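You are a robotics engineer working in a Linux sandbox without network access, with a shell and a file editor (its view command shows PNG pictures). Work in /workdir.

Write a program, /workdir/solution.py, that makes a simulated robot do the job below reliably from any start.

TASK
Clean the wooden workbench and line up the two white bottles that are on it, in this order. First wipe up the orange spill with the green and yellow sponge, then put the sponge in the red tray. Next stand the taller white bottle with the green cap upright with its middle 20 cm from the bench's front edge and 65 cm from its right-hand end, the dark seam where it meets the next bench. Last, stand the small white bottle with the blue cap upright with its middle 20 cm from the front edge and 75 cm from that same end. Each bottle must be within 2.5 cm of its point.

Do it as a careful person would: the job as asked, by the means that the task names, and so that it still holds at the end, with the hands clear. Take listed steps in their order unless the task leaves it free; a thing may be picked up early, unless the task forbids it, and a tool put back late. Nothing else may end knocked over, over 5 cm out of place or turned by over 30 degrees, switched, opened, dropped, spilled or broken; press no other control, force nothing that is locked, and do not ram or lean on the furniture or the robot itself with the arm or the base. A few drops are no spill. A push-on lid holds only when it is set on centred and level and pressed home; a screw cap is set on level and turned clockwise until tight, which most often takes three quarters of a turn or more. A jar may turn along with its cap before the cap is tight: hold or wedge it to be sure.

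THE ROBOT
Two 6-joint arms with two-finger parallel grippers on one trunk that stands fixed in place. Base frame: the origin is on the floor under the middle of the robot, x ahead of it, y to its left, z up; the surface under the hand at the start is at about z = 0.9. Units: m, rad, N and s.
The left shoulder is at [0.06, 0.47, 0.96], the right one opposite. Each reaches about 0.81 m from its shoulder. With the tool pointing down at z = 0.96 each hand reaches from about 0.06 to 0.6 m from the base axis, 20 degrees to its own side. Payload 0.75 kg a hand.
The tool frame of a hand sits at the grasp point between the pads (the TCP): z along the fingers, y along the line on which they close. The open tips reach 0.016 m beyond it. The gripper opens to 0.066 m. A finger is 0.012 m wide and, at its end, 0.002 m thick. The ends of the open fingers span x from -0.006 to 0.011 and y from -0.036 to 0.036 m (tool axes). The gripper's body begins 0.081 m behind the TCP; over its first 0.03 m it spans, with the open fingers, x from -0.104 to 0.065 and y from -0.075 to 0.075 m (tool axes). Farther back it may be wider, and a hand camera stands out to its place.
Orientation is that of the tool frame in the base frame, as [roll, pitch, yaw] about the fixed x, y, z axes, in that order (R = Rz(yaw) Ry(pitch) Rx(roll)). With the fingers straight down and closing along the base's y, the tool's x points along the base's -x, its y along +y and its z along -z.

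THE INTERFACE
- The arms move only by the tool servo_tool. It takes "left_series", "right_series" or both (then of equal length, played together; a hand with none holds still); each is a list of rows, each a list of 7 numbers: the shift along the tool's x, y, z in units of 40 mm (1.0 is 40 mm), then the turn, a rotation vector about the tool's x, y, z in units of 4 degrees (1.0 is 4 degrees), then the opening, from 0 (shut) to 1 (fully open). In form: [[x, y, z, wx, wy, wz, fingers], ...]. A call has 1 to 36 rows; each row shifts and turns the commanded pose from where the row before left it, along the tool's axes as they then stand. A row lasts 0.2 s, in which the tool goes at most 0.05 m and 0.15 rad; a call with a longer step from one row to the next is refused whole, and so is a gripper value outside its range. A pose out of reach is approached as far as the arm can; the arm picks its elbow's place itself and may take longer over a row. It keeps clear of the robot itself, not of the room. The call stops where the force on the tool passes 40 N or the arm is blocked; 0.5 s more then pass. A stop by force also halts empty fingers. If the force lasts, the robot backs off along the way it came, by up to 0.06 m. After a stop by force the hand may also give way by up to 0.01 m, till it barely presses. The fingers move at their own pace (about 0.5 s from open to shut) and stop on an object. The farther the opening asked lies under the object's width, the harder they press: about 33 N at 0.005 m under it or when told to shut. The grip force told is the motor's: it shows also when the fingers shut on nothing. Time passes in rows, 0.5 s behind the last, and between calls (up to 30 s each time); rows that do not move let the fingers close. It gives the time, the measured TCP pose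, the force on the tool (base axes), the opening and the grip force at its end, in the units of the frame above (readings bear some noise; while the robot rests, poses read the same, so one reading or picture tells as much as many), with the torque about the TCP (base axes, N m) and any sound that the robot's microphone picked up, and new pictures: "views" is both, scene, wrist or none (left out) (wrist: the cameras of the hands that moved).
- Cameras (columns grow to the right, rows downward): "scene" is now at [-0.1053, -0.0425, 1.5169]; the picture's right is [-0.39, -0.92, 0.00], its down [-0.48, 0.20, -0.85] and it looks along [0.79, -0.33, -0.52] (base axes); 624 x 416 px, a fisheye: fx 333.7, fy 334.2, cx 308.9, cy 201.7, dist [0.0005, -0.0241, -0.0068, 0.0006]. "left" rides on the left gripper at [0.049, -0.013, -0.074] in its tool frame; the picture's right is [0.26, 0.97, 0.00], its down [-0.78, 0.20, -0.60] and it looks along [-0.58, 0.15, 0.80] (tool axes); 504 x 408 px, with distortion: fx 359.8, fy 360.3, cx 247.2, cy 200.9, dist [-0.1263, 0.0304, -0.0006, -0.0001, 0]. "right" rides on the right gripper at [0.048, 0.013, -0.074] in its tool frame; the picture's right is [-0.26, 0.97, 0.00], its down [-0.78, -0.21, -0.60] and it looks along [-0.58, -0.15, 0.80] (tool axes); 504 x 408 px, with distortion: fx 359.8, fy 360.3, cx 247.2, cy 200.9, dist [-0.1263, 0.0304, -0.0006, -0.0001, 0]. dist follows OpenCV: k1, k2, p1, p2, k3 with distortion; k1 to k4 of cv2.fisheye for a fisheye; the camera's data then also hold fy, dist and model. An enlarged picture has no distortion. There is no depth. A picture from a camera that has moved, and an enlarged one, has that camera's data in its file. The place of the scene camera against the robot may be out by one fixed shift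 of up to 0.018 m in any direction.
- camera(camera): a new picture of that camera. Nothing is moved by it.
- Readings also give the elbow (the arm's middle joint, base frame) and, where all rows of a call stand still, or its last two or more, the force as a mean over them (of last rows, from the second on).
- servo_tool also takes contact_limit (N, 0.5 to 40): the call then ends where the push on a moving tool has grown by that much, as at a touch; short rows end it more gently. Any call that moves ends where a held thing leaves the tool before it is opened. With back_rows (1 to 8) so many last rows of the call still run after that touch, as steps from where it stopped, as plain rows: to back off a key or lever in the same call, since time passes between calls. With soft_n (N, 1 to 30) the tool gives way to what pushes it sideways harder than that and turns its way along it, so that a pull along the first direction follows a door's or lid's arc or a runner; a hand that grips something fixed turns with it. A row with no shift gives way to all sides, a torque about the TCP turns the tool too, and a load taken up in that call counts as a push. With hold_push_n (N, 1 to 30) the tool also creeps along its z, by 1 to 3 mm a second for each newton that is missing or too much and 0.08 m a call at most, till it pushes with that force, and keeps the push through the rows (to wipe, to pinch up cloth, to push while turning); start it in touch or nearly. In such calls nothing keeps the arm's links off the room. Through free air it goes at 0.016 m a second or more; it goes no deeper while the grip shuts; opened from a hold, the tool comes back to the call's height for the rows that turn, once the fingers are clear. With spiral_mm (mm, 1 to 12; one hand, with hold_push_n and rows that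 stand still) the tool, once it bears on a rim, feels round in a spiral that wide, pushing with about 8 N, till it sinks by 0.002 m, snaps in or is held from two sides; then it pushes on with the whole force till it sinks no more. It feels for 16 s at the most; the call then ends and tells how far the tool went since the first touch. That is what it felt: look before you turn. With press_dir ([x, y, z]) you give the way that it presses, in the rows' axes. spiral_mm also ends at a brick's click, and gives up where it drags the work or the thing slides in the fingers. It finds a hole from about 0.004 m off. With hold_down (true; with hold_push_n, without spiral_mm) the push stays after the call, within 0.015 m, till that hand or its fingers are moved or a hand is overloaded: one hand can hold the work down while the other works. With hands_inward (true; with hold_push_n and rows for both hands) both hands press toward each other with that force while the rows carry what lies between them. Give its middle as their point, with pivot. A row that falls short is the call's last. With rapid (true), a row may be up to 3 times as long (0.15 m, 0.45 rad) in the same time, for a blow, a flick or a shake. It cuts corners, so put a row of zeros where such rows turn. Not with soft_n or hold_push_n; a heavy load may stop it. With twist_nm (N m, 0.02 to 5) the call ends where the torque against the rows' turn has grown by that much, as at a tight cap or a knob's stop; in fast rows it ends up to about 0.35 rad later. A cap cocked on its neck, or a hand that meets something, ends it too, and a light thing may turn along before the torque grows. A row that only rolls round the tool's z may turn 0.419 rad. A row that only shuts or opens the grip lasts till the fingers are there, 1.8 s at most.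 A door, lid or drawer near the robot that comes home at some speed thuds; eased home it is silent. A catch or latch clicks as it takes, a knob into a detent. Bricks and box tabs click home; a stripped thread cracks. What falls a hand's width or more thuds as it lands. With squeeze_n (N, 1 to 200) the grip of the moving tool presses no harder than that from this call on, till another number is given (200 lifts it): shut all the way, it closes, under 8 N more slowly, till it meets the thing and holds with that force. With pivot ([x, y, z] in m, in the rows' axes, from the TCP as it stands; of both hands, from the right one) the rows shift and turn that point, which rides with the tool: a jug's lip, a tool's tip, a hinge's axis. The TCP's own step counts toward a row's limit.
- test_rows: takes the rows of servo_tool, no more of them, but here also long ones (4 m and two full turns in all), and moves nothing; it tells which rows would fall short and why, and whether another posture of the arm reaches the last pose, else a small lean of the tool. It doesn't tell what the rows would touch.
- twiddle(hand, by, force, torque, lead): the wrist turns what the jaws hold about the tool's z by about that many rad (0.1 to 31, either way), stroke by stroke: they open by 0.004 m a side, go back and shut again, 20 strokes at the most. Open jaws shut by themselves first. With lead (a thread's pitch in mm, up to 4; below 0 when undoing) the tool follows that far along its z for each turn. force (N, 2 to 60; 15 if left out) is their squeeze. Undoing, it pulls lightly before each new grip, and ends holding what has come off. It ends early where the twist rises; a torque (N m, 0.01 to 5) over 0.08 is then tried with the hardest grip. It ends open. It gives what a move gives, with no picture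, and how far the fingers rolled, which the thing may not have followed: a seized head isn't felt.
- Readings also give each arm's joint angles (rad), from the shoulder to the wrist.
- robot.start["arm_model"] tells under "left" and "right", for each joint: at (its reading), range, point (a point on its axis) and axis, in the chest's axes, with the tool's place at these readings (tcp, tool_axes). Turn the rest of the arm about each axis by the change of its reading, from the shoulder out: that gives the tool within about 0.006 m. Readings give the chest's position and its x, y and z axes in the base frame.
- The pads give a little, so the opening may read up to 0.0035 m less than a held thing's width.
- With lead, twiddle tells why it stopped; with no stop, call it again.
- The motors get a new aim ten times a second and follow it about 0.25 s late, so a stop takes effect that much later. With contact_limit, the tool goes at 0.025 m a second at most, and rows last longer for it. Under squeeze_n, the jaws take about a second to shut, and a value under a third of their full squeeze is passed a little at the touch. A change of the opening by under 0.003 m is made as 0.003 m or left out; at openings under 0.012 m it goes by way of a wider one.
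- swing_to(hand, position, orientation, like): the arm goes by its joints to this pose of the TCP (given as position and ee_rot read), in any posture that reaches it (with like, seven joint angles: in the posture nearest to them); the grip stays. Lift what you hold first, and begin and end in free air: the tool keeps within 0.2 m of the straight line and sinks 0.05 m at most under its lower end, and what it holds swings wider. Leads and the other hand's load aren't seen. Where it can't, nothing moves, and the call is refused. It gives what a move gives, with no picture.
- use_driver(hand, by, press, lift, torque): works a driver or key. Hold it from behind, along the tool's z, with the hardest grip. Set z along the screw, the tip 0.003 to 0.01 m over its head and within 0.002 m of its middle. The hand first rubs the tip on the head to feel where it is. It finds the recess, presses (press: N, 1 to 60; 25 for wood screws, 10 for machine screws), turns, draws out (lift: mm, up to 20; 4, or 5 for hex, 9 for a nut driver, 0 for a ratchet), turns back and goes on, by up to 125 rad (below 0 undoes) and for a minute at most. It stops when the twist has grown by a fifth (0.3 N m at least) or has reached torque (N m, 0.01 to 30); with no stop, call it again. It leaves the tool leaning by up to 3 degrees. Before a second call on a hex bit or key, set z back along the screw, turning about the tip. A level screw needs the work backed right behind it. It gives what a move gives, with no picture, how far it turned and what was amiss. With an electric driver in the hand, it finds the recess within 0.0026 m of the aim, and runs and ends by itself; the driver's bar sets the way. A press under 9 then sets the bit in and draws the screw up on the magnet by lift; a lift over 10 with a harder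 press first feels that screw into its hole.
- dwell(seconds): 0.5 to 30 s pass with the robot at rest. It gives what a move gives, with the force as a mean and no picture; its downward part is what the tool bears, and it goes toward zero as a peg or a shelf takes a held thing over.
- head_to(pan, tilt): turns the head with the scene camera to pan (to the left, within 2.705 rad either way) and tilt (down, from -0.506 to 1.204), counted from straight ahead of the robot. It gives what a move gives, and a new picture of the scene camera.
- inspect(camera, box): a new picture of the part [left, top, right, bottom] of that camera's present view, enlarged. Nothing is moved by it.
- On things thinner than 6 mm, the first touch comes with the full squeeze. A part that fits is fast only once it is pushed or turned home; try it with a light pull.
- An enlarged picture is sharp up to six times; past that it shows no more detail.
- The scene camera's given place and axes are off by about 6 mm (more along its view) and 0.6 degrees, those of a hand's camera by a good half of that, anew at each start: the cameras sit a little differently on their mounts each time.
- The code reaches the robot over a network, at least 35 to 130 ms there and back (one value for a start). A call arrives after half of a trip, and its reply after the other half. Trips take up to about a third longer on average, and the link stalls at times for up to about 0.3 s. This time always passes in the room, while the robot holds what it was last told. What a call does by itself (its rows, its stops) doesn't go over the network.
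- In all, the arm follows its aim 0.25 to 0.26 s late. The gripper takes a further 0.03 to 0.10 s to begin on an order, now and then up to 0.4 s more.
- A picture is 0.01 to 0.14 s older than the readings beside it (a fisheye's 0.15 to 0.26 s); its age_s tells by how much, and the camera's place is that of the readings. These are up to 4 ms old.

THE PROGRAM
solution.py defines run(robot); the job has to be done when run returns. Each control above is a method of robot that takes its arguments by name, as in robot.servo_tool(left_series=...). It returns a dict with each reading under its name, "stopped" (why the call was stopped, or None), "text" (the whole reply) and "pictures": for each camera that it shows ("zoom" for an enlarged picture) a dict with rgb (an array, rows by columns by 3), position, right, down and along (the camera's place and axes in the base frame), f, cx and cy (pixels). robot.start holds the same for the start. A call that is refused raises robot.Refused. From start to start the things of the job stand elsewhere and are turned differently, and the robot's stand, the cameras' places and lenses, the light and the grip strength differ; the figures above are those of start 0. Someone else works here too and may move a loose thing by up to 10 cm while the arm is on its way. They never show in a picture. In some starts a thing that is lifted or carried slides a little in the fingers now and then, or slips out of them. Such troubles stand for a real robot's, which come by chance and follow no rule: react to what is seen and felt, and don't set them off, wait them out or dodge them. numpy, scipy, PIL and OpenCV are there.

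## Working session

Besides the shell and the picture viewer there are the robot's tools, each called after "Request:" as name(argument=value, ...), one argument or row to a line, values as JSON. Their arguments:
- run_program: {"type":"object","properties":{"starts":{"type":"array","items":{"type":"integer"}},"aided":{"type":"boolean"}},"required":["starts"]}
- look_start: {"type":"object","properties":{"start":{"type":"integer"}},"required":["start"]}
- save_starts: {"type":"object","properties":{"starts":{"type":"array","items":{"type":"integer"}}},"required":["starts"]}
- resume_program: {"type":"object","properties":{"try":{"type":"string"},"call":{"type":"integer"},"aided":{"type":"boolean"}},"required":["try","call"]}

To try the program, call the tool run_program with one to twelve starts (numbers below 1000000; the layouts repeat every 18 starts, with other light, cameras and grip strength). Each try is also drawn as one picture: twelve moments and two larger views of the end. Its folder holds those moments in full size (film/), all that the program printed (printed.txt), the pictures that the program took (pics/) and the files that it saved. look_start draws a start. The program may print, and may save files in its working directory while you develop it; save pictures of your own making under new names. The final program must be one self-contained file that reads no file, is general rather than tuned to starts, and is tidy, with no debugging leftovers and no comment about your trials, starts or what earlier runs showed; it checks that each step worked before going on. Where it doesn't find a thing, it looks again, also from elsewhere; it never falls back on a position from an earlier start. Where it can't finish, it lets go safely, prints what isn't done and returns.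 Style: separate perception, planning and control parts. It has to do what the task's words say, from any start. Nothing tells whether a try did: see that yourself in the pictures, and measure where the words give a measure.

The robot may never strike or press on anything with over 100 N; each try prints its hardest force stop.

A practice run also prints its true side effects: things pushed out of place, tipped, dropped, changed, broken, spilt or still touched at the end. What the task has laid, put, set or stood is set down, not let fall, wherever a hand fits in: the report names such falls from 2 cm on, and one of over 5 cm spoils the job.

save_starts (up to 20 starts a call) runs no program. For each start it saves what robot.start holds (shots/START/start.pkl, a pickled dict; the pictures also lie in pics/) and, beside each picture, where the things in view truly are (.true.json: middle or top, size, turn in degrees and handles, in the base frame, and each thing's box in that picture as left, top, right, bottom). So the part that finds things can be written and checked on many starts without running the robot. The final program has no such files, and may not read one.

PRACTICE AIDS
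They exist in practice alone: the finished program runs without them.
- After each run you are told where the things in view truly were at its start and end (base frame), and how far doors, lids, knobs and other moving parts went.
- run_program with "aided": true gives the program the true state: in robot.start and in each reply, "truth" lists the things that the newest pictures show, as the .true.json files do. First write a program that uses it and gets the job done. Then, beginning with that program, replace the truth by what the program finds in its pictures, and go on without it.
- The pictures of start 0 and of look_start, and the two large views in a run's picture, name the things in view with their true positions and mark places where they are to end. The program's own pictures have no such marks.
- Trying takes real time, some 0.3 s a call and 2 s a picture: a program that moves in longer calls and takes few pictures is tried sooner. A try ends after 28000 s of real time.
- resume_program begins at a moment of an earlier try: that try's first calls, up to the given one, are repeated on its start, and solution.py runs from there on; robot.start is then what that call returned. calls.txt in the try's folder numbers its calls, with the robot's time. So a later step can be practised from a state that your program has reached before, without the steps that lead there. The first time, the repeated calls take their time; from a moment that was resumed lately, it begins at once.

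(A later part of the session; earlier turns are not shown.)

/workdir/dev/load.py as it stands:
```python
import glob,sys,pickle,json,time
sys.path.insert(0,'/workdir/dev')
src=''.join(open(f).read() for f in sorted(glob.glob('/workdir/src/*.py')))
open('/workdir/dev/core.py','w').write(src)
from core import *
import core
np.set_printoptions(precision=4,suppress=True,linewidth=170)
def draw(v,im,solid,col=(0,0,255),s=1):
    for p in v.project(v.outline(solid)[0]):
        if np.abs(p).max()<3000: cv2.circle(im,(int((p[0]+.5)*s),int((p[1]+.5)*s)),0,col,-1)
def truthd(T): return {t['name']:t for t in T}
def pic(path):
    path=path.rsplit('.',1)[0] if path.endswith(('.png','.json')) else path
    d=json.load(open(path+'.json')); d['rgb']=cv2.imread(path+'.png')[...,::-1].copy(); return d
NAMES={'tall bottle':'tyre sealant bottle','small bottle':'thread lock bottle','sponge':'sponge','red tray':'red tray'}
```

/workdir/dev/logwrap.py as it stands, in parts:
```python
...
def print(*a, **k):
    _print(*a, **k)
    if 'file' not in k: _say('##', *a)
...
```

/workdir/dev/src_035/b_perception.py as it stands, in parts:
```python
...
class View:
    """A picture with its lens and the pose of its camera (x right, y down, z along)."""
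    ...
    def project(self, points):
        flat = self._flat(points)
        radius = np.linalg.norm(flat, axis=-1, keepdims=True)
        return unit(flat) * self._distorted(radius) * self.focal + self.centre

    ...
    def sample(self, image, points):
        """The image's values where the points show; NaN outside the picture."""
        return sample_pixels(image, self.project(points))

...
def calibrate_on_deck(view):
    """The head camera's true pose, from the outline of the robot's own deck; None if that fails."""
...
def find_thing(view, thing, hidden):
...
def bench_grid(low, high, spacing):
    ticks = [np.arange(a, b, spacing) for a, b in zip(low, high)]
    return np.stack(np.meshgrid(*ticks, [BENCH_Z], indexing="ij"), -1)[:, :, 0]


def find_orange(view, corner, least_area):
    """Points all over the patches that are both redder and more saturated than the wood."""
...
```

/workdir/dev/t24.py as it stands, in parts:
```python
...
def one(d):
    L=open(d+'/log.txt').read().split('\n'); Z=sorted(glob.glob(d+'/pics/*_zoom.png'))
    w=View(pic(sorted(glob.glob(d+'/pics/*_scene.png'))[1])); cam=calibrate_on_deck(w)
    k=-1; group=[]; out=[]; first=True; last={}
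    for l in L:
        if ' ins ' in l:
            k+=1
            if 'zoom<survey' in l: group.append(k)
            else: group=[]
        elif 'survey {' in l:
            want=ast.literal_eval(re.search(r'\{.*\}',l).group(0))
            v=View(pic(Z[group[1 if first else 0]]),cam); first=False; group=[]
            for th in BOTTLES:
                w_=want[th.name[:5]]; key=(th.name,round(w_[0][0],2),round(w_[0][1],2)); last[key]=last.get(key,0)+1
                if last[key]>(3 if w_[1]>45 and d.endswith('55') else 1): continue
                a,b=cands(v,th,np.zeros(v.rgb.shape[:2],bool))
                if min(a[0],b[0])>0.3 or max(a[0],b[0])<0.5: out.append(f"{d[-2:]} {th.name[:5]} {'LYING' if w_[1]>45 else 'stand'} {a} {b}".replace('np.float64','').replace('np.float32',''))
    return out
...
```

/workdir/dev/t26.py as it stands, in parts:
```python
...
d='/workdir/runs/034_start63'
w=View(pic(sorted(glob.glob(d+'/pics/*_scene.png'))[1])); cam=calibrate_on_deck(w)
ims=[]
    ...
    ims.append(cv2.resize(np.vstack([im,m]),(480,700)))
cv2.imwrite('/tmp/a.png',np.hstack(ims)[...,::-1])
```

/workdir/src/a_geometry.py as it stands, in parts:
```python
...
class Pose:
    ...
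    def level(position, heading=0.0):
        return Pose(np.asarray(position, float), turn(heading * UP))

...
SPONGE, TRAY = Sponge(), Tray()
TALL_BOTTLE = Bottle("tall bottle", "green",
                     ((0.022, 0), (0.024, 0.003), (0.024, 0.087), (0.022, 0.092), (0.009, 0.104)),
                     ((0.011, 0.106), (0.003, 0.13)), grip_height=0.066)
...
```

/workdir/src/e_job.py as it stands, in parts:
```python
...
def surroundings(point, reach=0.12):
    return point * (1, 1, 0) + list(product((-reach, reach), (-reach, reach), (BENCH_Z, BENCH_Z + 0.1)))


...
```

Request:
run_program(
  starts=[1008,1009,1010,1011,1012,1013,1014,1015,1016,1017,1018,1019],
)

```text
start 1008: the program ran to its end; ended at 166 s after 140 calls; force stops 1, the hardest at 40 N; side effects: none; picture: runs/037_start1008/film.png
truly, at the start (base frame, m): sponge middle [0.308, -0.208, 0.916]; red tray middle [0.498, -0.268, 0.922], turned 81.0 degrees; tyre sealant bottle middle [0.475, 0.054, 0.965], turned -173.0 degrees; tyre bench top top [0.418, -0.03, 0.9], turned -90.0 degrees; thread lock bottle middle [0.338, 0.041, 0.945], turned -64.0 degrees; tube patch middle [0.35, -0.37, 0.901], turned 90.0 degrees; tube patch middle [0.37, -0.41, 0.901], turned 90.0 degrees; tube patch middle [0.35, -0.45, 0.901], turned 90.0 degrees; air hose middle [0.687, -0.007, 0.912]
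truly, at the end (base frame, m): sponge middle [0.499, -0.278, 0.92]; red tray middle [0.498, -0.268, 0.922], turned 81.0 degrees; tyre sealant bottle middle [0.471, -0.134, 0.965], turned -160.0 degrees; tyre bench top top [0.418, -0.03, 0.9], turned -90.0 degrees; thread lock bottle middle [0.472, -0.032, 0.945], turned -73.0 degrees; tube patch middle [0.35, -0.45, 0.901], turned 90.0 degrees; tube patch middle [0.37, -0.41, 0.901], turned 90.0 degrees; scooter wheel middle [0.42, 0.57, 0.925], turned -70.0 degrees; tube patch middle [0.35, -0.37, 0.901], turned 90.0 degrees; half-filled inner tube middle [0.45, -0.63, 0.915], turned 130.0 degrees; rubber mallet middle [0.595, 0.27, 0.929], turned 90.0 degrees
truly, parts that move: tyre inflator vent button slides from 0 (shut) to 3 (open) mm: -0 at the start, -0 to -0 on the way, -0 at the end; tyre inflator fill button slides from 0 (shut) to 3 (open) mm: -0 at the start, -0 to -0 on the way, -0 at the end; tyre inflator pressure dial turns from 0 (shut) to 120 (open) degrees: -0 at the start, -0 to -0 on the way, -0 at the end; bead breaker lever turns from 0 (shut) to 70 (open) degrees: -0 at the start, -0 to -0 on the way, -0 at the end; patch press start button slides from 0 (shut) to 3 (open) mm: -0 at the start, -0 to -0 on the way, -0 at the end
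The job is done.

start 1009: the program ran to its end; ended at 197 s after 155 calls; force stops 1, the hardest at 40 N; side effects: none; picture: runs/037_start1009/film.png
truly, at the start (base frame, m): sponge middle [0.261, 0.021, 0.916]; red tray middle [0.45, -0.18, 0.922], turned 90.0 degrees; tyre sealant bottle middle [0.428, 0.266, 0.965], turned -68.0 degrees; tyre bench top top [0.368, 0.12, 0.9], turned -90.0 degrees; thread lock bottle middle [0.323, 0.281, 0.945], turned -138.0 degrees; tube patch middle [0.3, -0.22, 0.901], turned 90.0 degrees; tube patch middle [0.32, -0.26, 0.901], turned 90.0 degrees; tube patch middle [0.3, -0.3, 0.901], turned 90.0 degrees; air hose middle [0.637, 0.143, 0.912]
truly, at the end (base frame, m): sponge middle [0.466, -0.199, 0.92]; red tray middle [0.453, -0.18, 0.922], turned 91.0 degrees; tyre sealant bottle middle [0.42, 0.013, 0.965], turned -75.0 degrees; tyre bench top top [0.368, 0.12, 0.9], turned -90.0 degrees; thread lock bottle middle [0.423, 0.117, 0.945], turned -162.0 degrees; half-filled inner tube middle [0.4, -0.48, 0.915], turned 130.0 degrees; tube patch middle [0.3, -0.3, 0.901], turned 90.0 degrees; half-filled inner tube middle [0.36, -0.75, 0.915], turned 130.0 degrees; rubber mallet middle [0.545, 0.42, 0.929], turned 90.0 degrees; tube patch middle [0.32, -0.26, 0.901], turned 90.0 degrees; scooter wheel middle [0.37, 0.72, 0.925], turned -70.0 degrees; patch press power switch middle [0.58, -0.555, 0.924], turned to -0.0 degrees (shut 0.0, open 50.0); tube patch middle [0.3, -0.22, 0.901], turned 90.0 degrees; patch press start button middle [0.593, -0.5, 0.93], slid to -0.0 (shut 0.0, open 0.003)
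truly, parts that move: patch press power switch turns from 0 (shut) to 50 (open) degrees: -0 at the start, -0 to -0 on the way, -0 at the end; patch press start button slides from 0 (shut) to 3 (open) mm: -0 at the start, -0 to -0 on the way, -0 at the end; tyre inflator vent button slides from 0 (shut) to 3 (open) mm: -0 at the start, -0 to -0 on the way, -0 at the end; tyre inflator fill button slides from 0 (shut) to 3 (open) mm: -0 at the start, -0 to -0 on the way, -0 at the end; tyre inflator pressure dial turns from 0 (shut) to 120 (open) degrees: -0 at the start, -0 to -0 on the way, -0 at the end; bead breaker lever turns from 0 (shut) to 70 (open) degrees: -0 at the start, -0 to -0 on the way, -0 at the end; compressor power switch turns from 0 (shut) to 50 (open) degrees: -0 at the start, -0 to -0 on the way, -0 at the end
The job is done.

start 1010: the program ran to its end; ended at 153 s after 135 calls; force stops 2, the hardest at 40 N; side effects: none; picture: runs/037_start1010/film.png
truly, at the start (base frame, m): sponge middle [0.449, -0.091, 0.916]; red tray middle [0.455, -0.283, 0.922], turned 74.0 degrees; tyre sealant bottle middle [0.457, 0.163, 0.965], turned 166.0 degrees; tyre bench top top [0.368, 0.07, 0.9], turned -90.0 degrees; thread lock bottle middle [0.356, 0.157, 0.945], turned 57.0 degrees; tube patch middle [0.3, -0.27, 0.901], turned 90.0 degrees; tube patch middle [0.32, -0.31, 0.901], turned 90.0 degrees; tube patch middle [0.3, -0.35, 0.901], turned 90.0 degrees; air hose middle [0.637, 0.093, 0.912]; rubber mallet middle [0.545, 0.37, 0.929], turned 90.0 degrees
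truly, at the end (base frame, m): sponge middle [0.455, -0.285, 0.92]; red tray middle [0.455, -0.283, 0.922], turned 74.0 degrees; tyre sealant bottle middle [0.422, -0.03, 0.965], turned 141.0 degrees; tyre bench top top [0.368, 0.07, 0.9], turned -90.0 degrees; thread lock bottle middle [0.424, 0.069, 0.945], turned 45.0 degrees; half-filled inner tube middle [0.4, -0.53, 0.915], turned 130.0 degrees; tube patch middle [0.3, -0.35, 0.901], turned 90.0 degrees; scooter wheel middle [0.37, 0.67, 0.925], turned -70.0 degrees; tube patch middle [0.32, -0.31, 0.901], turned 90.0 degrees; rubber mallet middle [0.545, 0.37, 0.929], turned 90.0 degrees; tube patch middle [0.3, -0.27, 0.901], turned 90.0 degrees; half-filled inner tube middle [0.36, -0.8, 0.915], turned 130.0 degrees; patch press start button middle [0.593, -0.55, 0.93], slid to -0.0 (shut 0.0, open 0.003); patch press power switch middle [0.58, -0.605, 0.924], turned to -0.0 degrees (shut 0.0, open 50.0)
truly, parts that move: patch press start button slides from 0 (shut) to 3 (open) mm: -0 at the start, -0 to -0 on the way, -0 at the end; patch press power switch turns from 0 (shut) to 50 (open) degrees: -0 at the start, -0 to -0 on the way, -0 at the end; bead breaker lever turns from 0 (shut) to 70 (open) degrees: -0 at the start, -0 to -0 on the way, -0 at the end; tyre inflator vent button slides from 0 (shut) to 3 (open) mm: -0 at the start, -0 to -0 on the way, -0 at the end; tyre inflator fill button slides from 0 (shut) to 3 (open) mm: -0 at the start, -0 to -0 on the way, -0 at the end; tyre inflator pressure dial turns from 0 (shut) to 120 (open) degrees: -0 at the start, -0 to -0 on the way, -0 at the end; compressor power switch turns from 0 (shut) to 50 (open) degrees: -0 at the start, -0 to -0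 on the way, -0 at the end
The job is done.

start 1011: the program ran to its end; ended at 172 s after 136 calls; force stops 0; side effects: none; picture: runs/037_start1011/film.png
truly, at the start (base frame, m): sponge middle [0.272, -0.16, 0.916]; red tray middle [0.446, -0.335, 0.922], turned -94.0 degrees; tyre sealant bottle middle [0.433, 0.192, 0.965], turned 91.0 degrees; tyre bench top top [0.368, 0.02, 0.9], turned -90.0 degrees; thread lock bottle middle [0.365, 0.185, 0.945], turned 148.0 degrees; tube patch middle [0.3, -0.32, 0.901], turned 90.0 degrees; tube patch middle [0.32, -0.36, 0.901], turned 90.0 degrees; tube patch middle [0.3, -0.4, 0.901], turned 90.0 degrees; air hose middle [0.637, 0.043, 0.912]; air chuck middle [0.71, -0.085, 0.957], turned -90.0 degrees; rubber mallet middle [0.545, 0.32, 0.929], turned 90.0 degrees
truly, at the end (base frame, m): sponge middle [0.446, -0.352, 0.92]; red tray middle [0.446, -0.335, 0.922], turned -94.0 degrees; tyre sealant bottle middle [0.407, -0.078, 0.965], turned 155.0 degrees; tyre bench top top [0.368, 0.02, 0.9], turned -90.0 degrees; thread lock bottle middle [0.416, 0.009, 0.945], turned 159.0 degrees; half-filled inner tube middle [0.4, -0.58, 0.915], turned 130.0 degrees; tube patch middle [0.3, -0.4, 0.901], turned 90.0 degrees; scooter wheel middle [0.37, 0.62, 0.925], turned -70.0 degrees; tube patch middle [0.32, -0.36, 0.901], turned 90.0 degrees; tube patch middle [0.3, -0.32, 0.901], turned 90.0 degrees; rubber mallet middle [0.545, 0.32, 0.929], turned 90.0 degrees; patch press start button middle [0.593, -0.6, 0.93], slid to -0.0 (shut 0.0, open 0.003); patch press power switch middle [0.58, -0.655, 0.924], turned to -0.0 degrees (shut 0.0, open 50.0); half-filled inner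 tube middle [0.36, -0.85, 0.915], turned 130.0 degrees
truly, parts that move: patch press start button slides from 0 (shut) to 3 (open) mm: -0 at the start, -0 to -0 on the way, -0 at the end; patch press power switch turns from 0 (shut) to 50 (open) degrees: -0 at the start, -0 to -0 on the way, -0 at the end; tyre inflator vent button slides from 0 (shut) to 3 (open) mm: -0 at the start, -0 to -0 on the way, -0 at the end; tyre inflator fill button slides from 0 (shut) to 3 (open) mm: -0 at the start, -0 to -0 on the way, -0 at the end; tyre inflator pressure dial turns from 0 (shut) to 120 (open) degrees: -0 at the start, -0 to -0 on the way, -0 at the end; bead breaker lever turns from 0 (shut) to 70 (open) degrees: -0 at the start, -0 to -0 on the way, -0 at the end; compressor power switch turns from 0 (shut) to 50 (open) degrees: -0 at the start, -0 to -0 on the way, -0 at the end; compressor drain valve turns from 0 (shut) to 90 (open) degrees: -0 at the start, -0 to -0 on the way, -0 at the end
The job is done.

start 1012: the program ran to its end; ended at 172 s after 138 calls; force stops 1, the hardest at 40 N; side effects: none; picture: runs/037_start1012/film.png
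truly, at the start (base frame, m): sponge middle [0.324, -0.212, 0.916]; red tray middle [0.468, -0.333, 0.922], turned 180.0 degrees; tyre sealant bottle middle [0.426, 0.131, 0.965], turned -106.0 degrees; tyre bench top top [0.368, 0.02, 0.9], turned -90.0 degrees; thread lock bottle middle [0.365, 0.122, 0.945], turned -98.0 degrees; tube patch middle [0.3, -0.32, 0.901], turned 90.0 degrees; tube patch middle [0.32, -0.36, 0.901], turned 90.0 degrees; tube patch middle [0.3, -0.4, 0.901], turned 90.0 degrees; air hose middle [0.637, 0.043, 0.912]; half-filled inner tube middle [0.4, -0.58, 0.915], turned 130.0 degrees
truly, at the end (base frame, m): sponge middle [0.486, -0.33, 0.92]; red tray middle [0.468, -0.333, 0.922], turned 180.0 degrees; tyre sealant bottle middle [0.411, -0.082, 0.965], turned -49.0 degrees; tyre bench top top [0.368, 0.02, 0.9], turned -90.0 degrees; thread lock bottle middle [0.422, 0.016, 0.945], turned -104.0 degrees; half-filled inner tube middle [0.4, -0.58, 0.915], turned 130.0 degrees; tube patch middle [0.3, -0.4, 0.901], turned 90.0 degrees; scooter wheel middle [0.37, 0.62, 0.925], turned -70.0 degrees; tube patch middle [0.32, -0.36, 0.901], turned 90.0 degrees; tube patch middle [0.3, -0.32, 0.901], turned 90.0 degrees; rubber mallet middle [0.545, 0.32, 0.929], turned 90.0 degrees; patch press start button middle [0.593, -0.6, 0.93], slid to -0.0 (shut 0.0, open 0.003); patch press power switch middle [0.58, -0.655, 0.924], turned to -0.0 degrees (shut 0.0, open 50.0); half-filled inner tube middle [0.36, -0.85, 0.915], turned 130.0 degrees
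truly, parts that move: patch press start button slides from 0 (shut) to 3 (open) mm: -0 at the start, -0 to -0 on the way, -0 at the end; patch press power switch turns from 0 (shut) to 50 (open) degrees: -0 at the start, -0 to -0 on the way, -0 at the end; tyre inflator vent button slides from 0 (shut) to 3 (open) mm: -0 at the start, -0 to -0 on the way, -0 at the end; tyre inflator fill button slides from 0 (shut) to 3 (open) mm: -0 at the start, -0 to -0 on the way, -0 at the end; tyre inflator pressure dial turns from 0 (shut) to 120 (open) degrees: -0 at the start, -0 to -0 on the way, -0 at the end; bead breaker lever turns from 0 (shut) to 70 (open) degrees: -0 at the start, -0 to -0 on the way, -0 at the end; compressor power switch turns from 0 (shut) to 50 (open) degrees: -0 at the start, -0 to -0 on the way, -0 at the end; compressor drain valve turns from 0 (shut) to 90 (open) degrees: -0 at the start, -0 to -0 on the way, -0 at the end
The job is done.

start 1013: the program ran to its end; ended at 190 s after 160 calls; force stops 0; side effects: none; picture: runs/037_start1013/film.png
truly, at the start (base frame, m): sponge middle [0.408, -0.208, 0.916]; red tray middle [0.475, -0.354, 0.922], turned -7.0 degrees; tyre sealant bottle middle [0.515, 0.1, 0.965], turned 126.0 degrees; tyre bench top top [0.418, 0.02, 0.9], turned -90.0 degrees; thread lock bottle middle [0.299, 0.128, 0.945], turned 60.0 degrees; tube patch middle [0.35, -0.32, 0.901], turned 90.0 degrees; tube patch middle [0.37, -0.36, 0.901], turned 90.0 degrees; tube patch middle [0.35, -0.4, 0.901], turned 90.0 degrees; air hose middle [0.687, 0.043, 0.912]
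truly, at the end (base frame, m): sponge middle [0.502, -0.297, 0.92]; red tray middle [0.484, -0.294, 0.922], turned -7.0 degrees; tyre sealant bottle middle [0.466, -0.082, 0.965], turned 79.0 degrees; tyre bench top top [0.418, 0.02, 0.9], turned -90.0 degrees; thread lock bottle middle [0.46, 0.018, 0.945], turned 111.0 degrees; tube patch middle [0.35, -0.4, 0.901], turned 90.0 degrees; half-filled inner tube middle [0.45, -0.58, 0.915], turned 130.0 degrees; tube patch middle [0.37, -0.36, 0.901], turned 90.0 degrees; scooter wheel middle [0.42, 0.62, 0.925], turned -70.0 degrees; tube patch middle [0.35, -0.32, 0.901], turned 90.0 degrees; rubber mallet middle [0.595, 0.32, 0.929], turned 90.0 degrees; half-filled inner tube middle [0.41, -0.85, 0.915], turned 130.0 degrees; patch press start button middle [0.643, -0.6, 0.93], slid to -0.0 (shut 0.0, open 0.003); patch press power switch middle [0.63, -0.655, 0.924], turned to -0.0 degrees (shut 0.0, open 50.0)
truly, parts that move: patch press start button slides from 0 (shut) to 3 (open) mm: -0 at the start, -0 to -0 on the way, -0 at the end; patch press power switch turns from 0 (shut) to 50 (open) degrees: -0 at the start, -0 to -0 on the way, -0 at the end; tyre inflator vent button slides from 0 (shut) to 3 (open) mm: -0 at the start, -0 to -0 on the way, -0 at the end; tyre inflator fill button slides from 0 (shut) to 3 (open) mm: -0 at the start, -0 to -0 on the way, -0 at the end; tyre inflator pressure dial turns from 0 (shut) to 120 (open) degrees: -0 at the start, -0 to -0 on the way, -0 at the end; bead breaker lever turns from 0 (shut) to 70 (open) degrees: -0 at the start, -0 to -0 on the way, -0 at the end; compressor power switch turns from 0 (shut) to 50 (open) degrees: -0 at the start, -0 to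 -0 on the way, -0 at the end
Setback: the hand's camera does not see the tall bottle where it was.
The job is done.

start 1014: the program ran to its end; ended at 159 s after 136 calls; force stops 1, the hardest at 40 N; side effects: none; picture: runs/037_start1014/film.png
truly, at the start (base frame, m): sponge middle [0.351, -0.063, 0.916]; red tray middle [0.481, -0.232, 0.922], turned -9.0 degrees; tyre sealant bottle middle [0.502, 0.095, 0.965], turned -90.0 degrees; tyre bench top top [0.418, 0.02, 0.9], turned -90.0 degrees; thread lock bottle middle [0.317, 0.088, 0.945], turned 66.0 degrees; tube patch middle [0.35, -0.32, 0.901], turned 90.0 degrees; tube patch middle [0.37, -0.36, 0.901], turned 90.0 degrees; tube patch middle [0.35, -0.4, 0.901], turned 90.0 degrees
truly, at the end (base frame, m): sponge middle [0.47, -0.234, 0.92]; red tray middle [0.481, -0.232, 0.922], turned -9.0 degrees; tyre sealant bottle middle [0.466, -0.079, 0.965], turned -117.0 degrees; tyre bench top top [0.418, 0.02, 0.9], turned -90.0 degrees; thread lock bottle middle [0.467, 0.018, 0.945], turned 69.0 degrees; tube patch middle [0.35, -0.4, 0.901], turned 90.0 degrees; half-filled inner tube middle [0.45, -0.58, 0.915], turned 130.0 degrees; tube patch middle [0.37, -0.36, 0.901], turned 90.0 degrees; scooter wheel middle [0.42, 0.62, 0.925], turned -70.0 degrees; tube patch middle [0.35, -0.32, 0.901], turned 90.0 degrees; rubber mallet middle [0.595, 0.32, 0.929], turned 90.0 degrees; half-filled inner tube middle [0.41, -0.85, 0.915], turned 130.0 degrees; patch press start button middle [0.643, -0.6, 0.93], slid to -0.0 (shut 0.0, open 0.003)
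truly, parts that move: patch press start button slides from 0 (shut) to 3 (open) mm: -0 at the start, -0 to -0 on the way, -0 at the end; patch press power switch turns from 0 (shut) to 50 (open) degrees: -0 at the start, -0 to -0 on the way, -0 at the end; tyre inflator vent button slides from 0 (shut) to 3 (open) mm: -0 at the start, -0 to -0 on the way, -0 at the end; tyre inflator fill button slides from 0 (shut) to 3 (open) mm: -0 at the start, -0 to -0 on the way, -0 at the end; tyre inflator pressure dial turns from 0 (shut) to 120 (open) degrees: -0 at the start, -0 to -0 on the way, -0 at the end; bead breaker lever turns from 0 (shut) to 70 (open) degrees: -0 at the start, -0 to -0 on the way, -0 at the end; compressor power switch turns from 0 (shut) to 50 (open) degrees: -0 at the start, -0 to -0 on the way, -0 at the end
The job is done.

start 1015: the program ran to its end; ended at 180 s after 137 calls; force stops 0; side effects: none; picture: runs/037_start1015/film.png
truly, at the start (base frame, m): sponge middle [0.3, -0.16, 0.916]; red tray middle [0.454, -0.326, 0.922], turned -70.0 degrees; tyre sealant bottle middle [0.426, 0.099, 0.965], turned 60.0 degrees; tyre bench top top [0.368, 0.02, 0.9], turned -90.0 degrees; thread lock bottle middle [0.304, 0.106, 0.945], turned -68.0 degrees; tube patch middle [0.3, -0.32, 0.901], turned 90.0 degrees; tube patch middle [0.32, -0.36, 0.901], turned 90.0 degrees; tube patch middle [0.3, -0.4, 0.901], turned 90.0 degrees; air hose middle [0.637, 0.043, 0.912]; air chuck middle [0.71, -0.085, 0.957], turned -90.0 degrees
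truly, at the end (base frame, m): sponge middle [0.456, -0.326, 0.92]; red tray middle [0.454, -0.326, 0.922], turned -70.0 degrees; tyre sealant bottle middle [0.42, -0.081, 0.965], turned 78.0 degrees; tyre bench top top [0.368, 0.02, 0.9], turned -90.0 degrees; thread lock bottle middle [0.422, 0.017, 0.945], turned -72.0 degrees; half-filled inner tube middle [0.4, -0.58, 0.915], turned 130.0 degrees; tube patch middle [0.3, -0.4, 0.901], turned 90.0 degrees; scooter wheel middle [0.37, 0.62, 0.925], turned -70.0 degrees; tube patch middle [0.32, -0.36, 0.901], turned 90.0 degrees; tube patch middle [0.3, -0.32, 0.901], turned 90.0 degrees; rubber mallet middle [0.545, 0.32, 0.929], turned 90.0 degrees; patch press start button middle [0.593, -0.6, 0.93], slid to -0.0 (shut 0.0, open 0.003); patch press power switch middle [0.58, -0.655, 0.924], turned to -0.0 degrees (shut 0.0, open 50.0); half-filled inner tube middle [0.36, -0.85, 0.915], turned 130.0 degrees
truly, parts that move: patch press start button slides from 0 (shut) to 3 (open) mm: -0 at the start, -0 to -0 on the way, -0 at the end; patch press power switch turns from 0 (shut) to 50 (open) degrees: -0 at the start, -0 to -0 on the way, -0 at the end; tyre inflator vent button slides from 0 (shut) to 3 (open) mm: -0 at the start, -0 to -0 on the way, -0 at the end; tyre inflator fill button slides from 0 (shut) to 3 (open) mm: -0 at the start, -0 to -0 on the way, -0 at the end; tyre inflator pressure dial turns from 0 (shut) to 120 (open) degrees: -0 at the start, -0 to -0 on the way, -0 at the end; bead breaker lever turns from 0 (shut) to 70 (open) degrees: -0 at the start, -0 to -0 on the way, -0 at the end
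The job is done.

start 1016: the program ran to its end; ended at 160 s after 138 calls; force stops 1, the hardest at 40 N; side effects: none; picture: runs/037_start1016/film.png
truly, at the start (base frame, m): sponge middle [0.316, -0.14, 0.916]; red tray middle [0.481, -0.149, 0.922], turned -180.0 degrees; tyre sealant bottle middle [0.483, 0.178, 0.965], turned -26.0 degrees; tyre bench top top [0.418, 0.07, 0.9], turned -90.0 degrees; thread lock bottle middle [0.401, 0.179, 0.945], turned -2.0 degrees; tube patch middle [0.35, -0.27, 0.901], turned 90.0 degrees; tube patch middle [0.37, -0.31, 0.901], turned 90.0 degrees; tube patch middle [0.35, -0.35, 0.901], turned 90.0 degrees; air hose middle [0.687, 0.093, 0.912]; rubber mallet middle [0.595, 0.37, 0.929], turned 90.0 degrees
truly, at the end (base frame, m): sponge middle [0.474, -0.154, 0.92]; red tray middle [0.481, -0.149, 0.922], turned -180.0 degrees; tyre sealant bottle middle [0.468, -0.032, 0.965], turned 17.0 degrees; tyre bench top top [0.418, 0.07, 0.9], turned -90.0 degrees; thread lock bottle middle [0.469, 0.067, 0.945], turned 4.0 degrees; half-filled inner tube middle [0.45, -0.53, 0.915], turned 130.0 degrees; tube patch middle [0.35, -0.35, 0.901], turned 90.0 degrees; tube patch middle [0.37, -0.31, 0.901], turned 90.0 degrees; scooter wheel middle [0.42, 0.67, 0.925], turned -70.0 degrees; tube patch middle [0.35, -0.27, 0.901], turned 90.0 degrees; half-filled inner tube middle [0.41, -0.8, 0.915], turned 130.0 degrees; rubber mallet middle [0.595, 0.37, 0.929], turned 90.0 degrees; patch press power switch middle [0.63, -0.605, 0.924], turned to -0.0 degrees (shut 0.0, open 50.0); patch press start button middle [0.643, -0.55, 0.93], slid to -0.0 (shut 0.0, open 0.003)
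truly, parts that move: patch press power switch turns from 0 (shut) to 50 (open) degrees: -0 at the start, -0 to -0 on the way, -0 at the end; patch press start button slides from 0 (shut) to 3 (open) mm: -0 at the start, -0 to -0 on the way, -0 at the end; tyre inflator vent button slides from 0 (shut) to 3 (open) mm: -0 at the start, -0 to -0 on the way, -0 at the end; tyre inflator fill button slides from 0 (shut) to 3 (open) mm: -0 at the start, -0 to -0 on the way, -0 at the end; tyre inflator pressure dial turns from 0 (shut) to 120 (open) degrees: -0 at the start, -0 to -0 on the way, -0 at the end; bead breaker lever turns from 0 (shut) to 70 (open) degrees: -0 at the start, -0 to -0 on the way, -0 at the end; compressor power switch turns from 0 (shut) to 50 (open) degrees: -0 at the start, -0 to -0 on the way, -0 at the end
The job is done.

start 1017: the program ran to its end; ended at 170 s after 141 calls; force stops 1, the hardest at 40 N; side effects: none; picture: runs/037_start1017/film.png
truly, at the start (base frame, m): sponge middle [0.41, -0.147, 0.916]; red tray middle [0.525, -0.343, 0.922], turned 91.0 degrees; tyre sealant bottle middle [0.489, 0.169, 0.965], turned 92.0 degrees; tyre bench top top [0.418, 0.02, 0.9], turned -90.0 degrees; thread lock bottle middle [0.429, 0.196, 0.945], turned 52.0 degrees; tube patch middle [0.35, -0.32, 0.901], turned 90.0 degrees; tube patch middle [0.37, -0.36, 0.901], turned 90.0 degrees; tube patch middle [0.35, -0.4, 0.901], turned 90.0 degrees
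truly, at the end (base frame, m): sponge middle [0.529, -0.344, 0.92]; red tray middle [0.527, -0.346, 0.922], turned 91.0 degrees; tyre sealant bottle middle [0.467, -0.082, 0.965], turned 41.0 degrees; tyre bench top top [0.418, 0.02, 0.9], turned -90.0 degrees; thread lock bottle middle [0.47, 0.016, 0.945], turned 43.0 degrees; tube patch middle [0.35, -0.4, 0.901], turned 90.0 degrees; half-filled inner tube middle [0.45, -0.58, 0.915], turned 130.0 degrees; tube patch middle [0.37, -0.36, 0.901], turned 90.0 degrees; scooter wheel middle [0.42, 0.62, 0.925], turned -70.0 degrees; tube patch middle [0.35, -0.32, 0.901], turned 90.0 degrees; rubber mallet middle [0.595, 0.32, 0.929], turned 90.0 degrees; half-filled inner tube middle [0.41, -0.85, 0.915], turned 130.0 degrees; patch press start button middle [0.643, -0.6, 0.93], slid to -0.0 (shut 0.0, open 0.003)
truly, parts that move: patch press start button slides from 0 (shut) to 3 (open) mm: -0 at the start, -0 to -0 on the way, -0 at the end; patch press power switch turns from 0 (shut) to 50 (open) degrees: -0 at the start, -0 to -0 on the way, -0 at the end; tyre inflator vent button slides from 0 (shut) to 3 (open) mm: -0 at the start, -0 to -0 on the way, -0 at the end; tyre inflator fill button slides from 0 (shut) to 3 (open) mm: -0 at the start, -0 to -0 on the way, -0 at the end; tyre inflator pressure dial turns from 0 (shut) to 120 (open) degrees: -0 at the start, -0 to -0 on the way, -0 at the end; bead breaker lever turns from 0 (shut) to 70 (open) degrees: -0 at the start, -0 to -0 on the way, -0 at the end; compressor power switch turns from 0 (shut) to 50 (open) degrees: -0 at the start, -0 to -0 on the way, -0 at the end
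The job is done.

start 1018: the program ran to its end; ended at 159 s after 134 calls; force stops 0; side effects: none; picture: runs/037_start1018/film.png
truly, at the start (base frame, m): sponge middle [0.405, -0.148, 0.916]; red tray middle [0.447, -0.337, 0.922], turned 167.0 degrees; tyre sealant bottle middle [0.441, 0.126, 0.965], turned 99.0 degrees; tyre bench top top [0.368, 0.02, 0.9], turned -90.0 degrees; thread lock bottle middle [0.261, 0.155, 0.945], turned -34.0 degrees; tube patch middle [0.3, -0.32, 0.901], turned 90.0 degrees; tube patch middle [0.32, -0.36, 0.901], turned 90.0 degrees; tube patch middle [0.3, -0.4, 0.901], turned 90.0 degrees; air hose middle [0.637, 0.043, 0.912]; air chuck middle [0.71, -0.085, 0.957], turned -90.0 degrees
truly, at the end (base frame, m): sponge middle [0.444, -0.337, 0.92]; red tray middle [0.447, -0.337, 0.922], turned 167.0 degrees; tyre sealant bottle middle [0.42, -0.079, 0.965], turned 108.0 degrees; tyre bench top top [0.368, 0.02, 0.9], turned -90.0 degrees; thread lock bottle middle [0.419, 0.018, 0.945], turned -67.0 degrees; half-filled inner tube middle [0.4, -0.58, 0.915], turned 130.0 degrees; tube patch middle [0.3, -0.4, 0.901], turned 90.0 degrees; scooter wheel middle [0.37, 0.62, 0.925], turned -70.0 degrees; tube patch middle [0.32, -0.36, 0.901], turned 90.0 degrees; tube patch middle [0.3, -0.32, 0.901], turned 90.0 degrees; rubber mallet middle [0.545, 0.32, 0.929], turned 90.0 degrees; patch press start button middle [0.593, -0.6, 0.93], slid to -0.0 (shut 0.0, open 0.003); patch press power switch middle [0.58, -0.655, 0.924], turned to -0.0 degrees (shut 0.0, open 50.0); half-filled inner tube middle [0.36, -0.85, 0.915], turned 130.0 degrees
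truly, parts that move: patch press start button slides from 0 (shut) to 3 (open) mm: -0 at the start, -0 to -0 on the way, -0 at the end; patch press power switch turns from 0 (shut) to 50 (open) degrees: -0 at the start, -0 to -0 on the way, -0 at the end; tyre inflator vent button slides from 0 (shut) to 3 (open) mm: -0 at the start, -0 to -0 on the way, -0 at the end; tyre inflator fill button slides from 0 (shut) to 3 (open) mm: -0 at the start, -0 to -0 on the way, -0 at the end; tyre inflator pressure dial turns from 0 (shut) to 120 (open) degrees: -0 at the start, -0 to -0 on the way, -0 at the end; bead breaker lever turns from 0 (shut) to 70 (open) degrees: -0 at the start, -0 to -0 on the way, -0 at the end; compressor power switch turns from 0 (shut) to 50 (open) degrees: -0 at the start, -0 to -0 on the way, -0 at the end
The job is done.

start 1019: the program ran to its end; ended at 161 s after 136 calls; force stops 1, the hardest at 40 N; side effects: none; picture: runs/037_start1019/film.png
truly, at the start (base frame, m): sponge middle [0.282, -0.176, 0.916]; red tray middle [0.456, -0.243, 0.922], turned -107.0 degrees; tyre sealant bottle middle [0.422, 0.122, 0.965], turned -136.0 degrees; tyre bench top top [0.368, 0.02, 0.9], turned -90.0 degrees; thread lock bottle middle [0.321, 0.107, 0.945], turned 114.0 degrees; tube patch middle [0.3, -0.32, 0.901], turned 90.0 degrees; tube patch middle [0.32, -0.36, 0.901], turned 90.0 degrees; tube patch middle [0.3, -0.4, 0.901], turned 90.0 degrees; air hose middle [0.637, 0.043, 0.912]; air chuck middle [0.71, -0.085, 0.957], turned -90.0 degrees
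truly, at the end (base frame, m): sponge middle [0.453, -0.256, 0.92]; red tray middle [0.456, -0.243, 0.922], turned -107.0 degrees; tyre sealant bottle middle [0.423, -0.078, 0.965], turned -119.0 degrees; tyre bench top top [0.368, 0.02, 0.9], turned -90.0 degrees; thread lock bottle middle [0.422, 0.018, 0.945], turned 106.0 degrees; half-filled inner tube middle [0.4, -0.58, 0.915], turned 130.0 degrees; tube patch middle [0.3, -0.4, 0.901], turned 90.0 degrees; scooter wheel middle [0.37, 0.62, 0.925], turned -70.0 degrees; tube patch middle [0.32, -0.36, 0.901], turned 90.0 degrees; tube patch middle [0.3, -0.32, 0.901], turned 90.0 degrees; rubber mallet middle [0.545, 0.32, 0.929], turned 90.0 degrees; patch press start button middle [0.593, -0.6, 0.93], slid to -0.0 (shut 0.0, open 0.003); patch press power switch middle [0.58, -0.655, 0.924], turned to -0.0 degrees (shut 0.0, open 50.0); half-filled inner tube middle [0.36, -0.85, 0.915], turned 130.0 degrees
truly, parts that move: patch press start button slides from 0 (shut) to 3 (open) mm: -0 at the start, -0 to -0 on the way, -0 at the end; patch press power switch turns from 0 (shut) to 50 (open) degrees: -0 at the start, -0 to -0 on the way, -0 at the end; tyre inflator vent button slides from 0 (shut) to 3 (open) mm: -0 at the start, -0 to -0 on the way, -0 at the end; tyre inflator fill button slides from 0 (shut) to 3 (open) mm: -0 at the start, -0 to -0 on the way, -0 at the end; tyre inflator pressure dial turns from 0 (shut) to 120 (open) degrees: -0 at the start, -0 to -0 on the way, -0 at the end; bead breaker lever turns from 0 (shut) to 70 (open) degrees: -0 at the start, -0 to -0 on the way, -0 at the end; compressor power switch turns from 0 (shut) to 50 (open) degrees: -0 at the start, -0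 to -0 on the way, -0 at the end
The job is done.
```

View /workdir/runs/037_start1013/film.png

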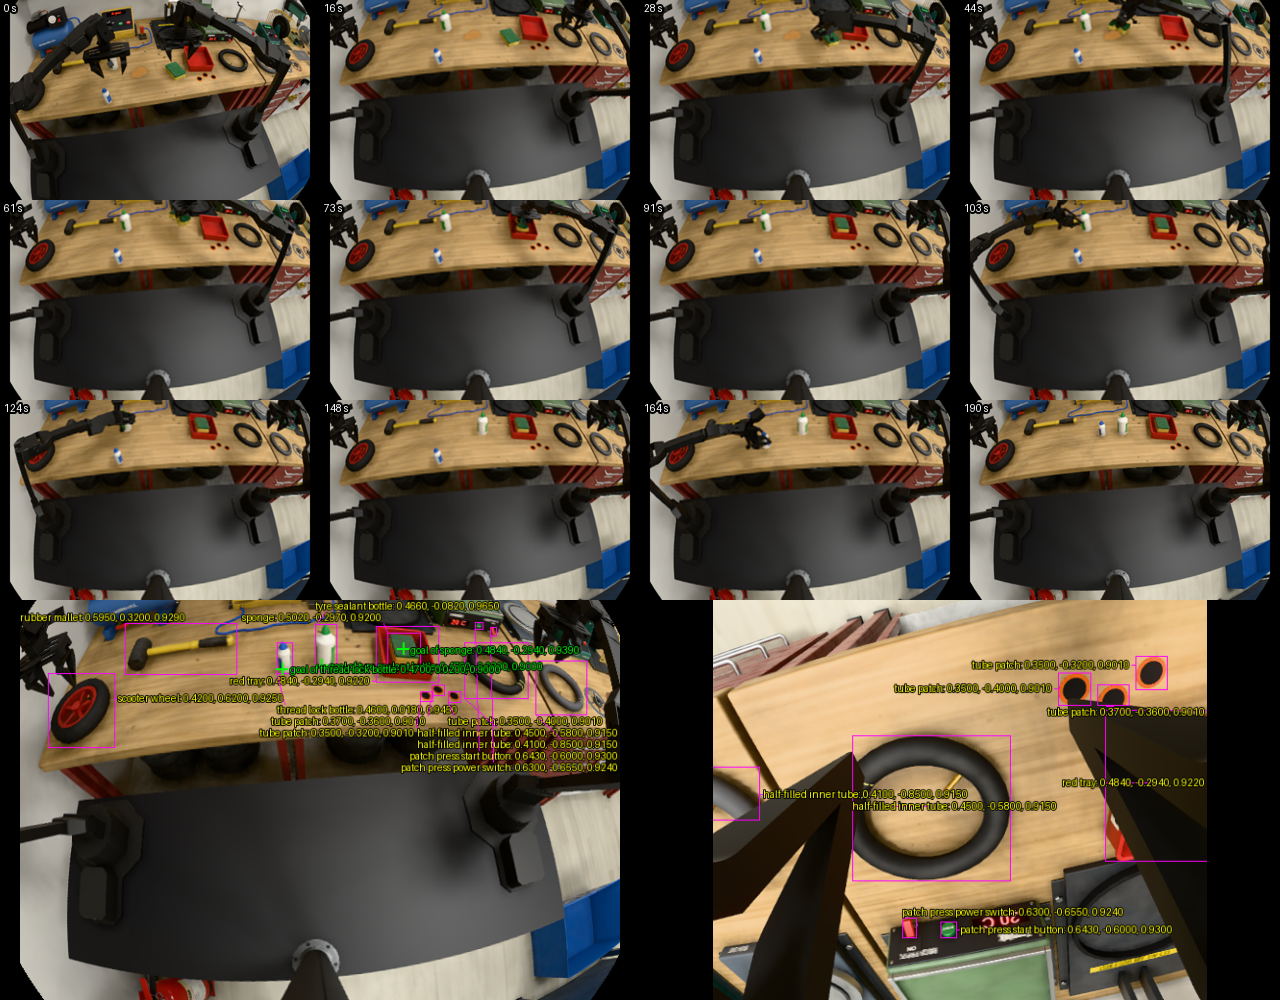

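```bash
cd /workdir/dev; cat > t27.py <<'EOF'
from load import *
# first and last overview of each try, and the tray's place in every overview
D=sorted(glob.glob(f'/workdir/runs/{sys.argv[1]}_*')); tiles=[]
for d in D:
    w=View(pic(sorted(glob.glob(d+'/pics/*_scene.png'))[1])); cam=calibrate_on_deck(w)
    Z=sorted(glob.glob(d+'/pics/*_zoom.png')); ref=pic(Z[1])
    O=[z for z in Z if np.allclose(json.load(open(z[:-3]+'json'))['f'],ref['f']) and np.allclose(json.load(open(z[:-3]+'json'))['cx'],ref['cx'])]
    O=[z for z in O if np.allclose(json.load(open(z[:-3]+'json'))['along'],ref['along'],atol=1e-3)]
    a,b=(cv2.imread(z) for z in (O[0],O[-1])); h,wd=a.shape[:2]
    t=np.vstack([cv2.resize(i[int(.2*h):int(.72*h)],(480,190),interpolation=cv2.INTER_AREA) for i in (a,b)])
    cv2.putText(t,d.split('start')[-1],(5,20),0,0.7,(255,0,0),2); tiles.append(t)
    if d.endswith(tuple(sys.argv[2:])):
        for z in O:
            v=View(pic(z),cam); out={}
            for th in (TRAY,TALL_BOTTLE):
                p=find_thing(v,th,np.zeros(v.rgb.shape[:2],bool)); out[th.name]=p and p.position[:2].round(3).tolist()
            print(z[-12:],out)
while len(tiles)%4: tiles.append(tiles[0]*0)
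cv2.imwrite('/tmp/a.png',np.vstack([np.hstack(tiles[i:i+4]) for i in range(0,len(tiles),4)]))
EOF
python3 t27.py 037 1013
```

```text
006_zoom.png {'red tray': [0.48, -0.358], 'tall bottle': [0.521, 0.099]}
011_zoom.png {'red tray': [0.48, -0.358], 'tall bottle': [0.521, 0.099]}
017_zoom.png {'red tray': [0.479, -0.358], 'tall bottle': [0.521, 0.099]}
043_zoom.png {'red tray': [0.481, -0.361], 'tall bottle': [0.521, 0.099]}
060_zoom.png {'red tray': [0.489, -0.304], 'tall bottle': [0.521, 0.099]}
064_zoom.png {'red tray': [0.489, -0.298], 'tall bottle': [0.521, 0.099]}
082_zoom.png {'red tray': [0.49, -0.298], 'tall bottle': [0.521, 0.099]}
096_zoom.png {'red tray': [0.489, -0.298], 'tall bottle': [0.521, 0.099]}
105_zoom.png {'red tray': [0.489, -0.298], 'tall bottle': [0.521, 0.099]}
115_zoom.png {'red tray': [0.489, -0.298], 'tall bottle': None}
130_zoom.png {'red tray': [0.489, -0.299], 'tall bottle': None}
144_zoom.png {'red tray': [0.489, -0.299], 'tall bottle': [0.47, -0.084]}
154_zoom.png {'red tray': [0.489, -0.298], 'tall bottle': [0.47, -0.085]}
166_zoom.png {'red tray': [0.489, -0.299], 'tall bottle': [0.47, -0.085]}
183_zoom.png {'red tray': [0.49, -0.299], 'tall bottle': [0.47, -0.084]}
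```

View /tmp/a.png

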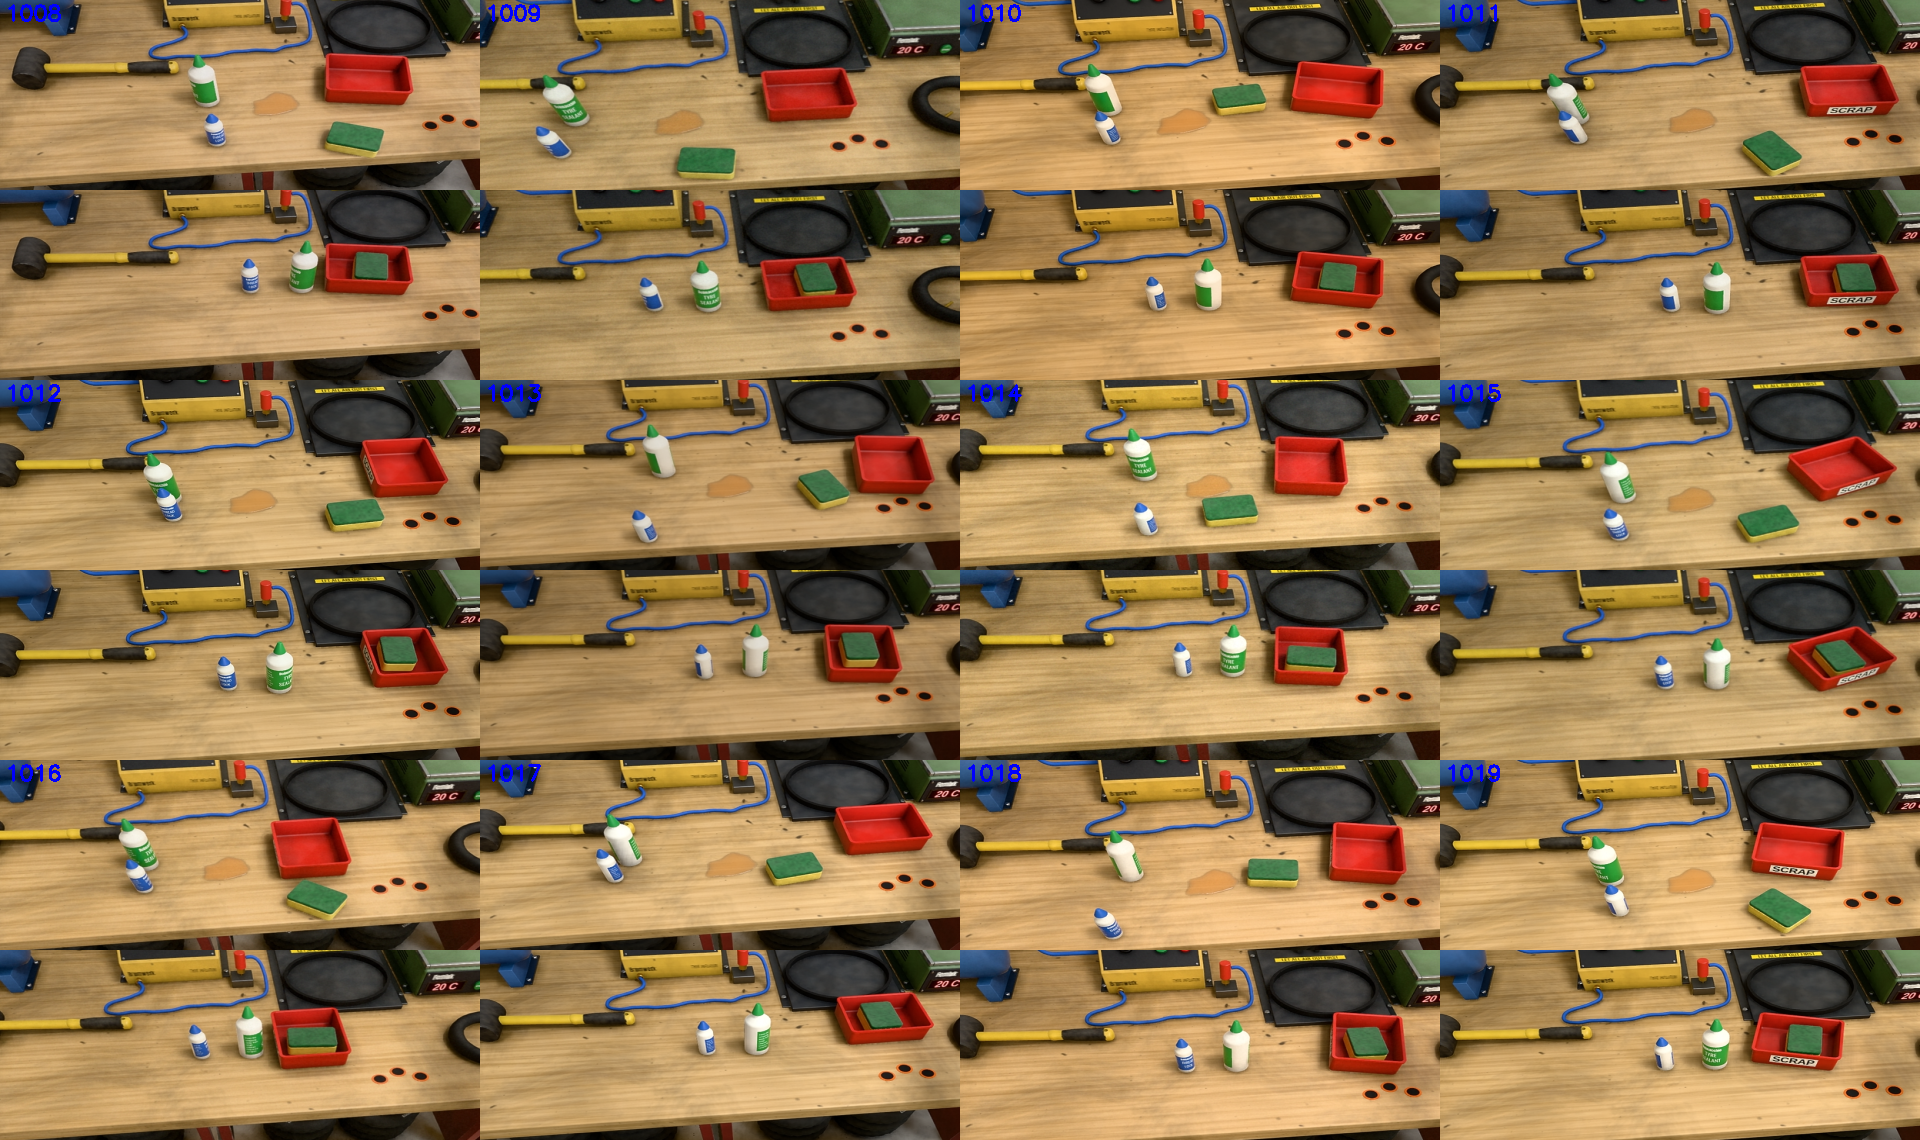

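```bash
cd /workdir/dev; cat > t28.py <<'EOF'
from load import *
# the spill's place before wiping and in the last look before the bottles are moved
D=sorted(glob.glob(f'/workdir/runs/{sys.argv[1]}_*')); tiles=[]
for d in D:
    w=View(pic(sorted(glob.glob(d+'/pics/*_scene.png'))[1])); cam=calibrate_on_deck(w)
    Z=sorted(glob.glob(d+'/pics/*_zoom.png')); V=[View(pic(z),cam) for z in Z]
    corner=Pose.level((0.22,-0.7,0.9)); spill=find_orange(V[1],corner,5e-4)[0]; c=spill.mean(0)
    mid=surroundings(c); 
    close=[v for v in V if v.focal[0]>1.5*V[1].focal[0] and np.linalg.norm(v.project(mid).mean(0)-v.size/2)<25]
    g=bench_grid(c[:2]-0.08,c[:2]+0.08,0.0008)[::-1,::-1]
    t=np.vstack([np.nan_to_num(v.sample(v.rgb,g))[:200,:200] for v in (V[1],close[1])]).astype(np.uint8)[...,::-1].copy()
    cv2.putText(t,d.split('start')[-1],(5,20),0,0.6,(255,0,0),2); tiles.append(t)
while len(tiles)%6: tiles.append(tiles[0]*0)
cv2.imwrite('/tmp/a.png',np.vstack([np.hstack(tiles[i:i+6]) for i in range(0,len(tiles),6)]))
EOF
python3 t28.py 037; ls ../runs/037_start1013/pics/*left.png | xargs -n1 basename | tr '\n' ' '; python3 - <<'EOF'
import cv2,glob,numpy as np
L=sorted(glob.glob('/workdir/runs/037_start1013/pics/*left.png'))[1:5]
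cv2.imwrite('/tmp/b.png',np.hstack([cv2.resize(cv2.imread(l),None,fx=.75,fy=.75) for l in L]))
EOF
```

```text
000_left.png 097_left.png 100_left.png 116_left.png 120_left.png 155_left.png 157_left.png Traceback (most recent call last):
  File "/workdir/dev/t28.py", line 11, in <module>
    t=np.vstack([np.nan_to_num(v.sample(v.rgb,g))[:200,:200] for v in (V[1],close[1])]).astype(np.uint8)[...,::-1].copy()
                                                                            ~~~~~^^^
IndexError: list index out of range
```

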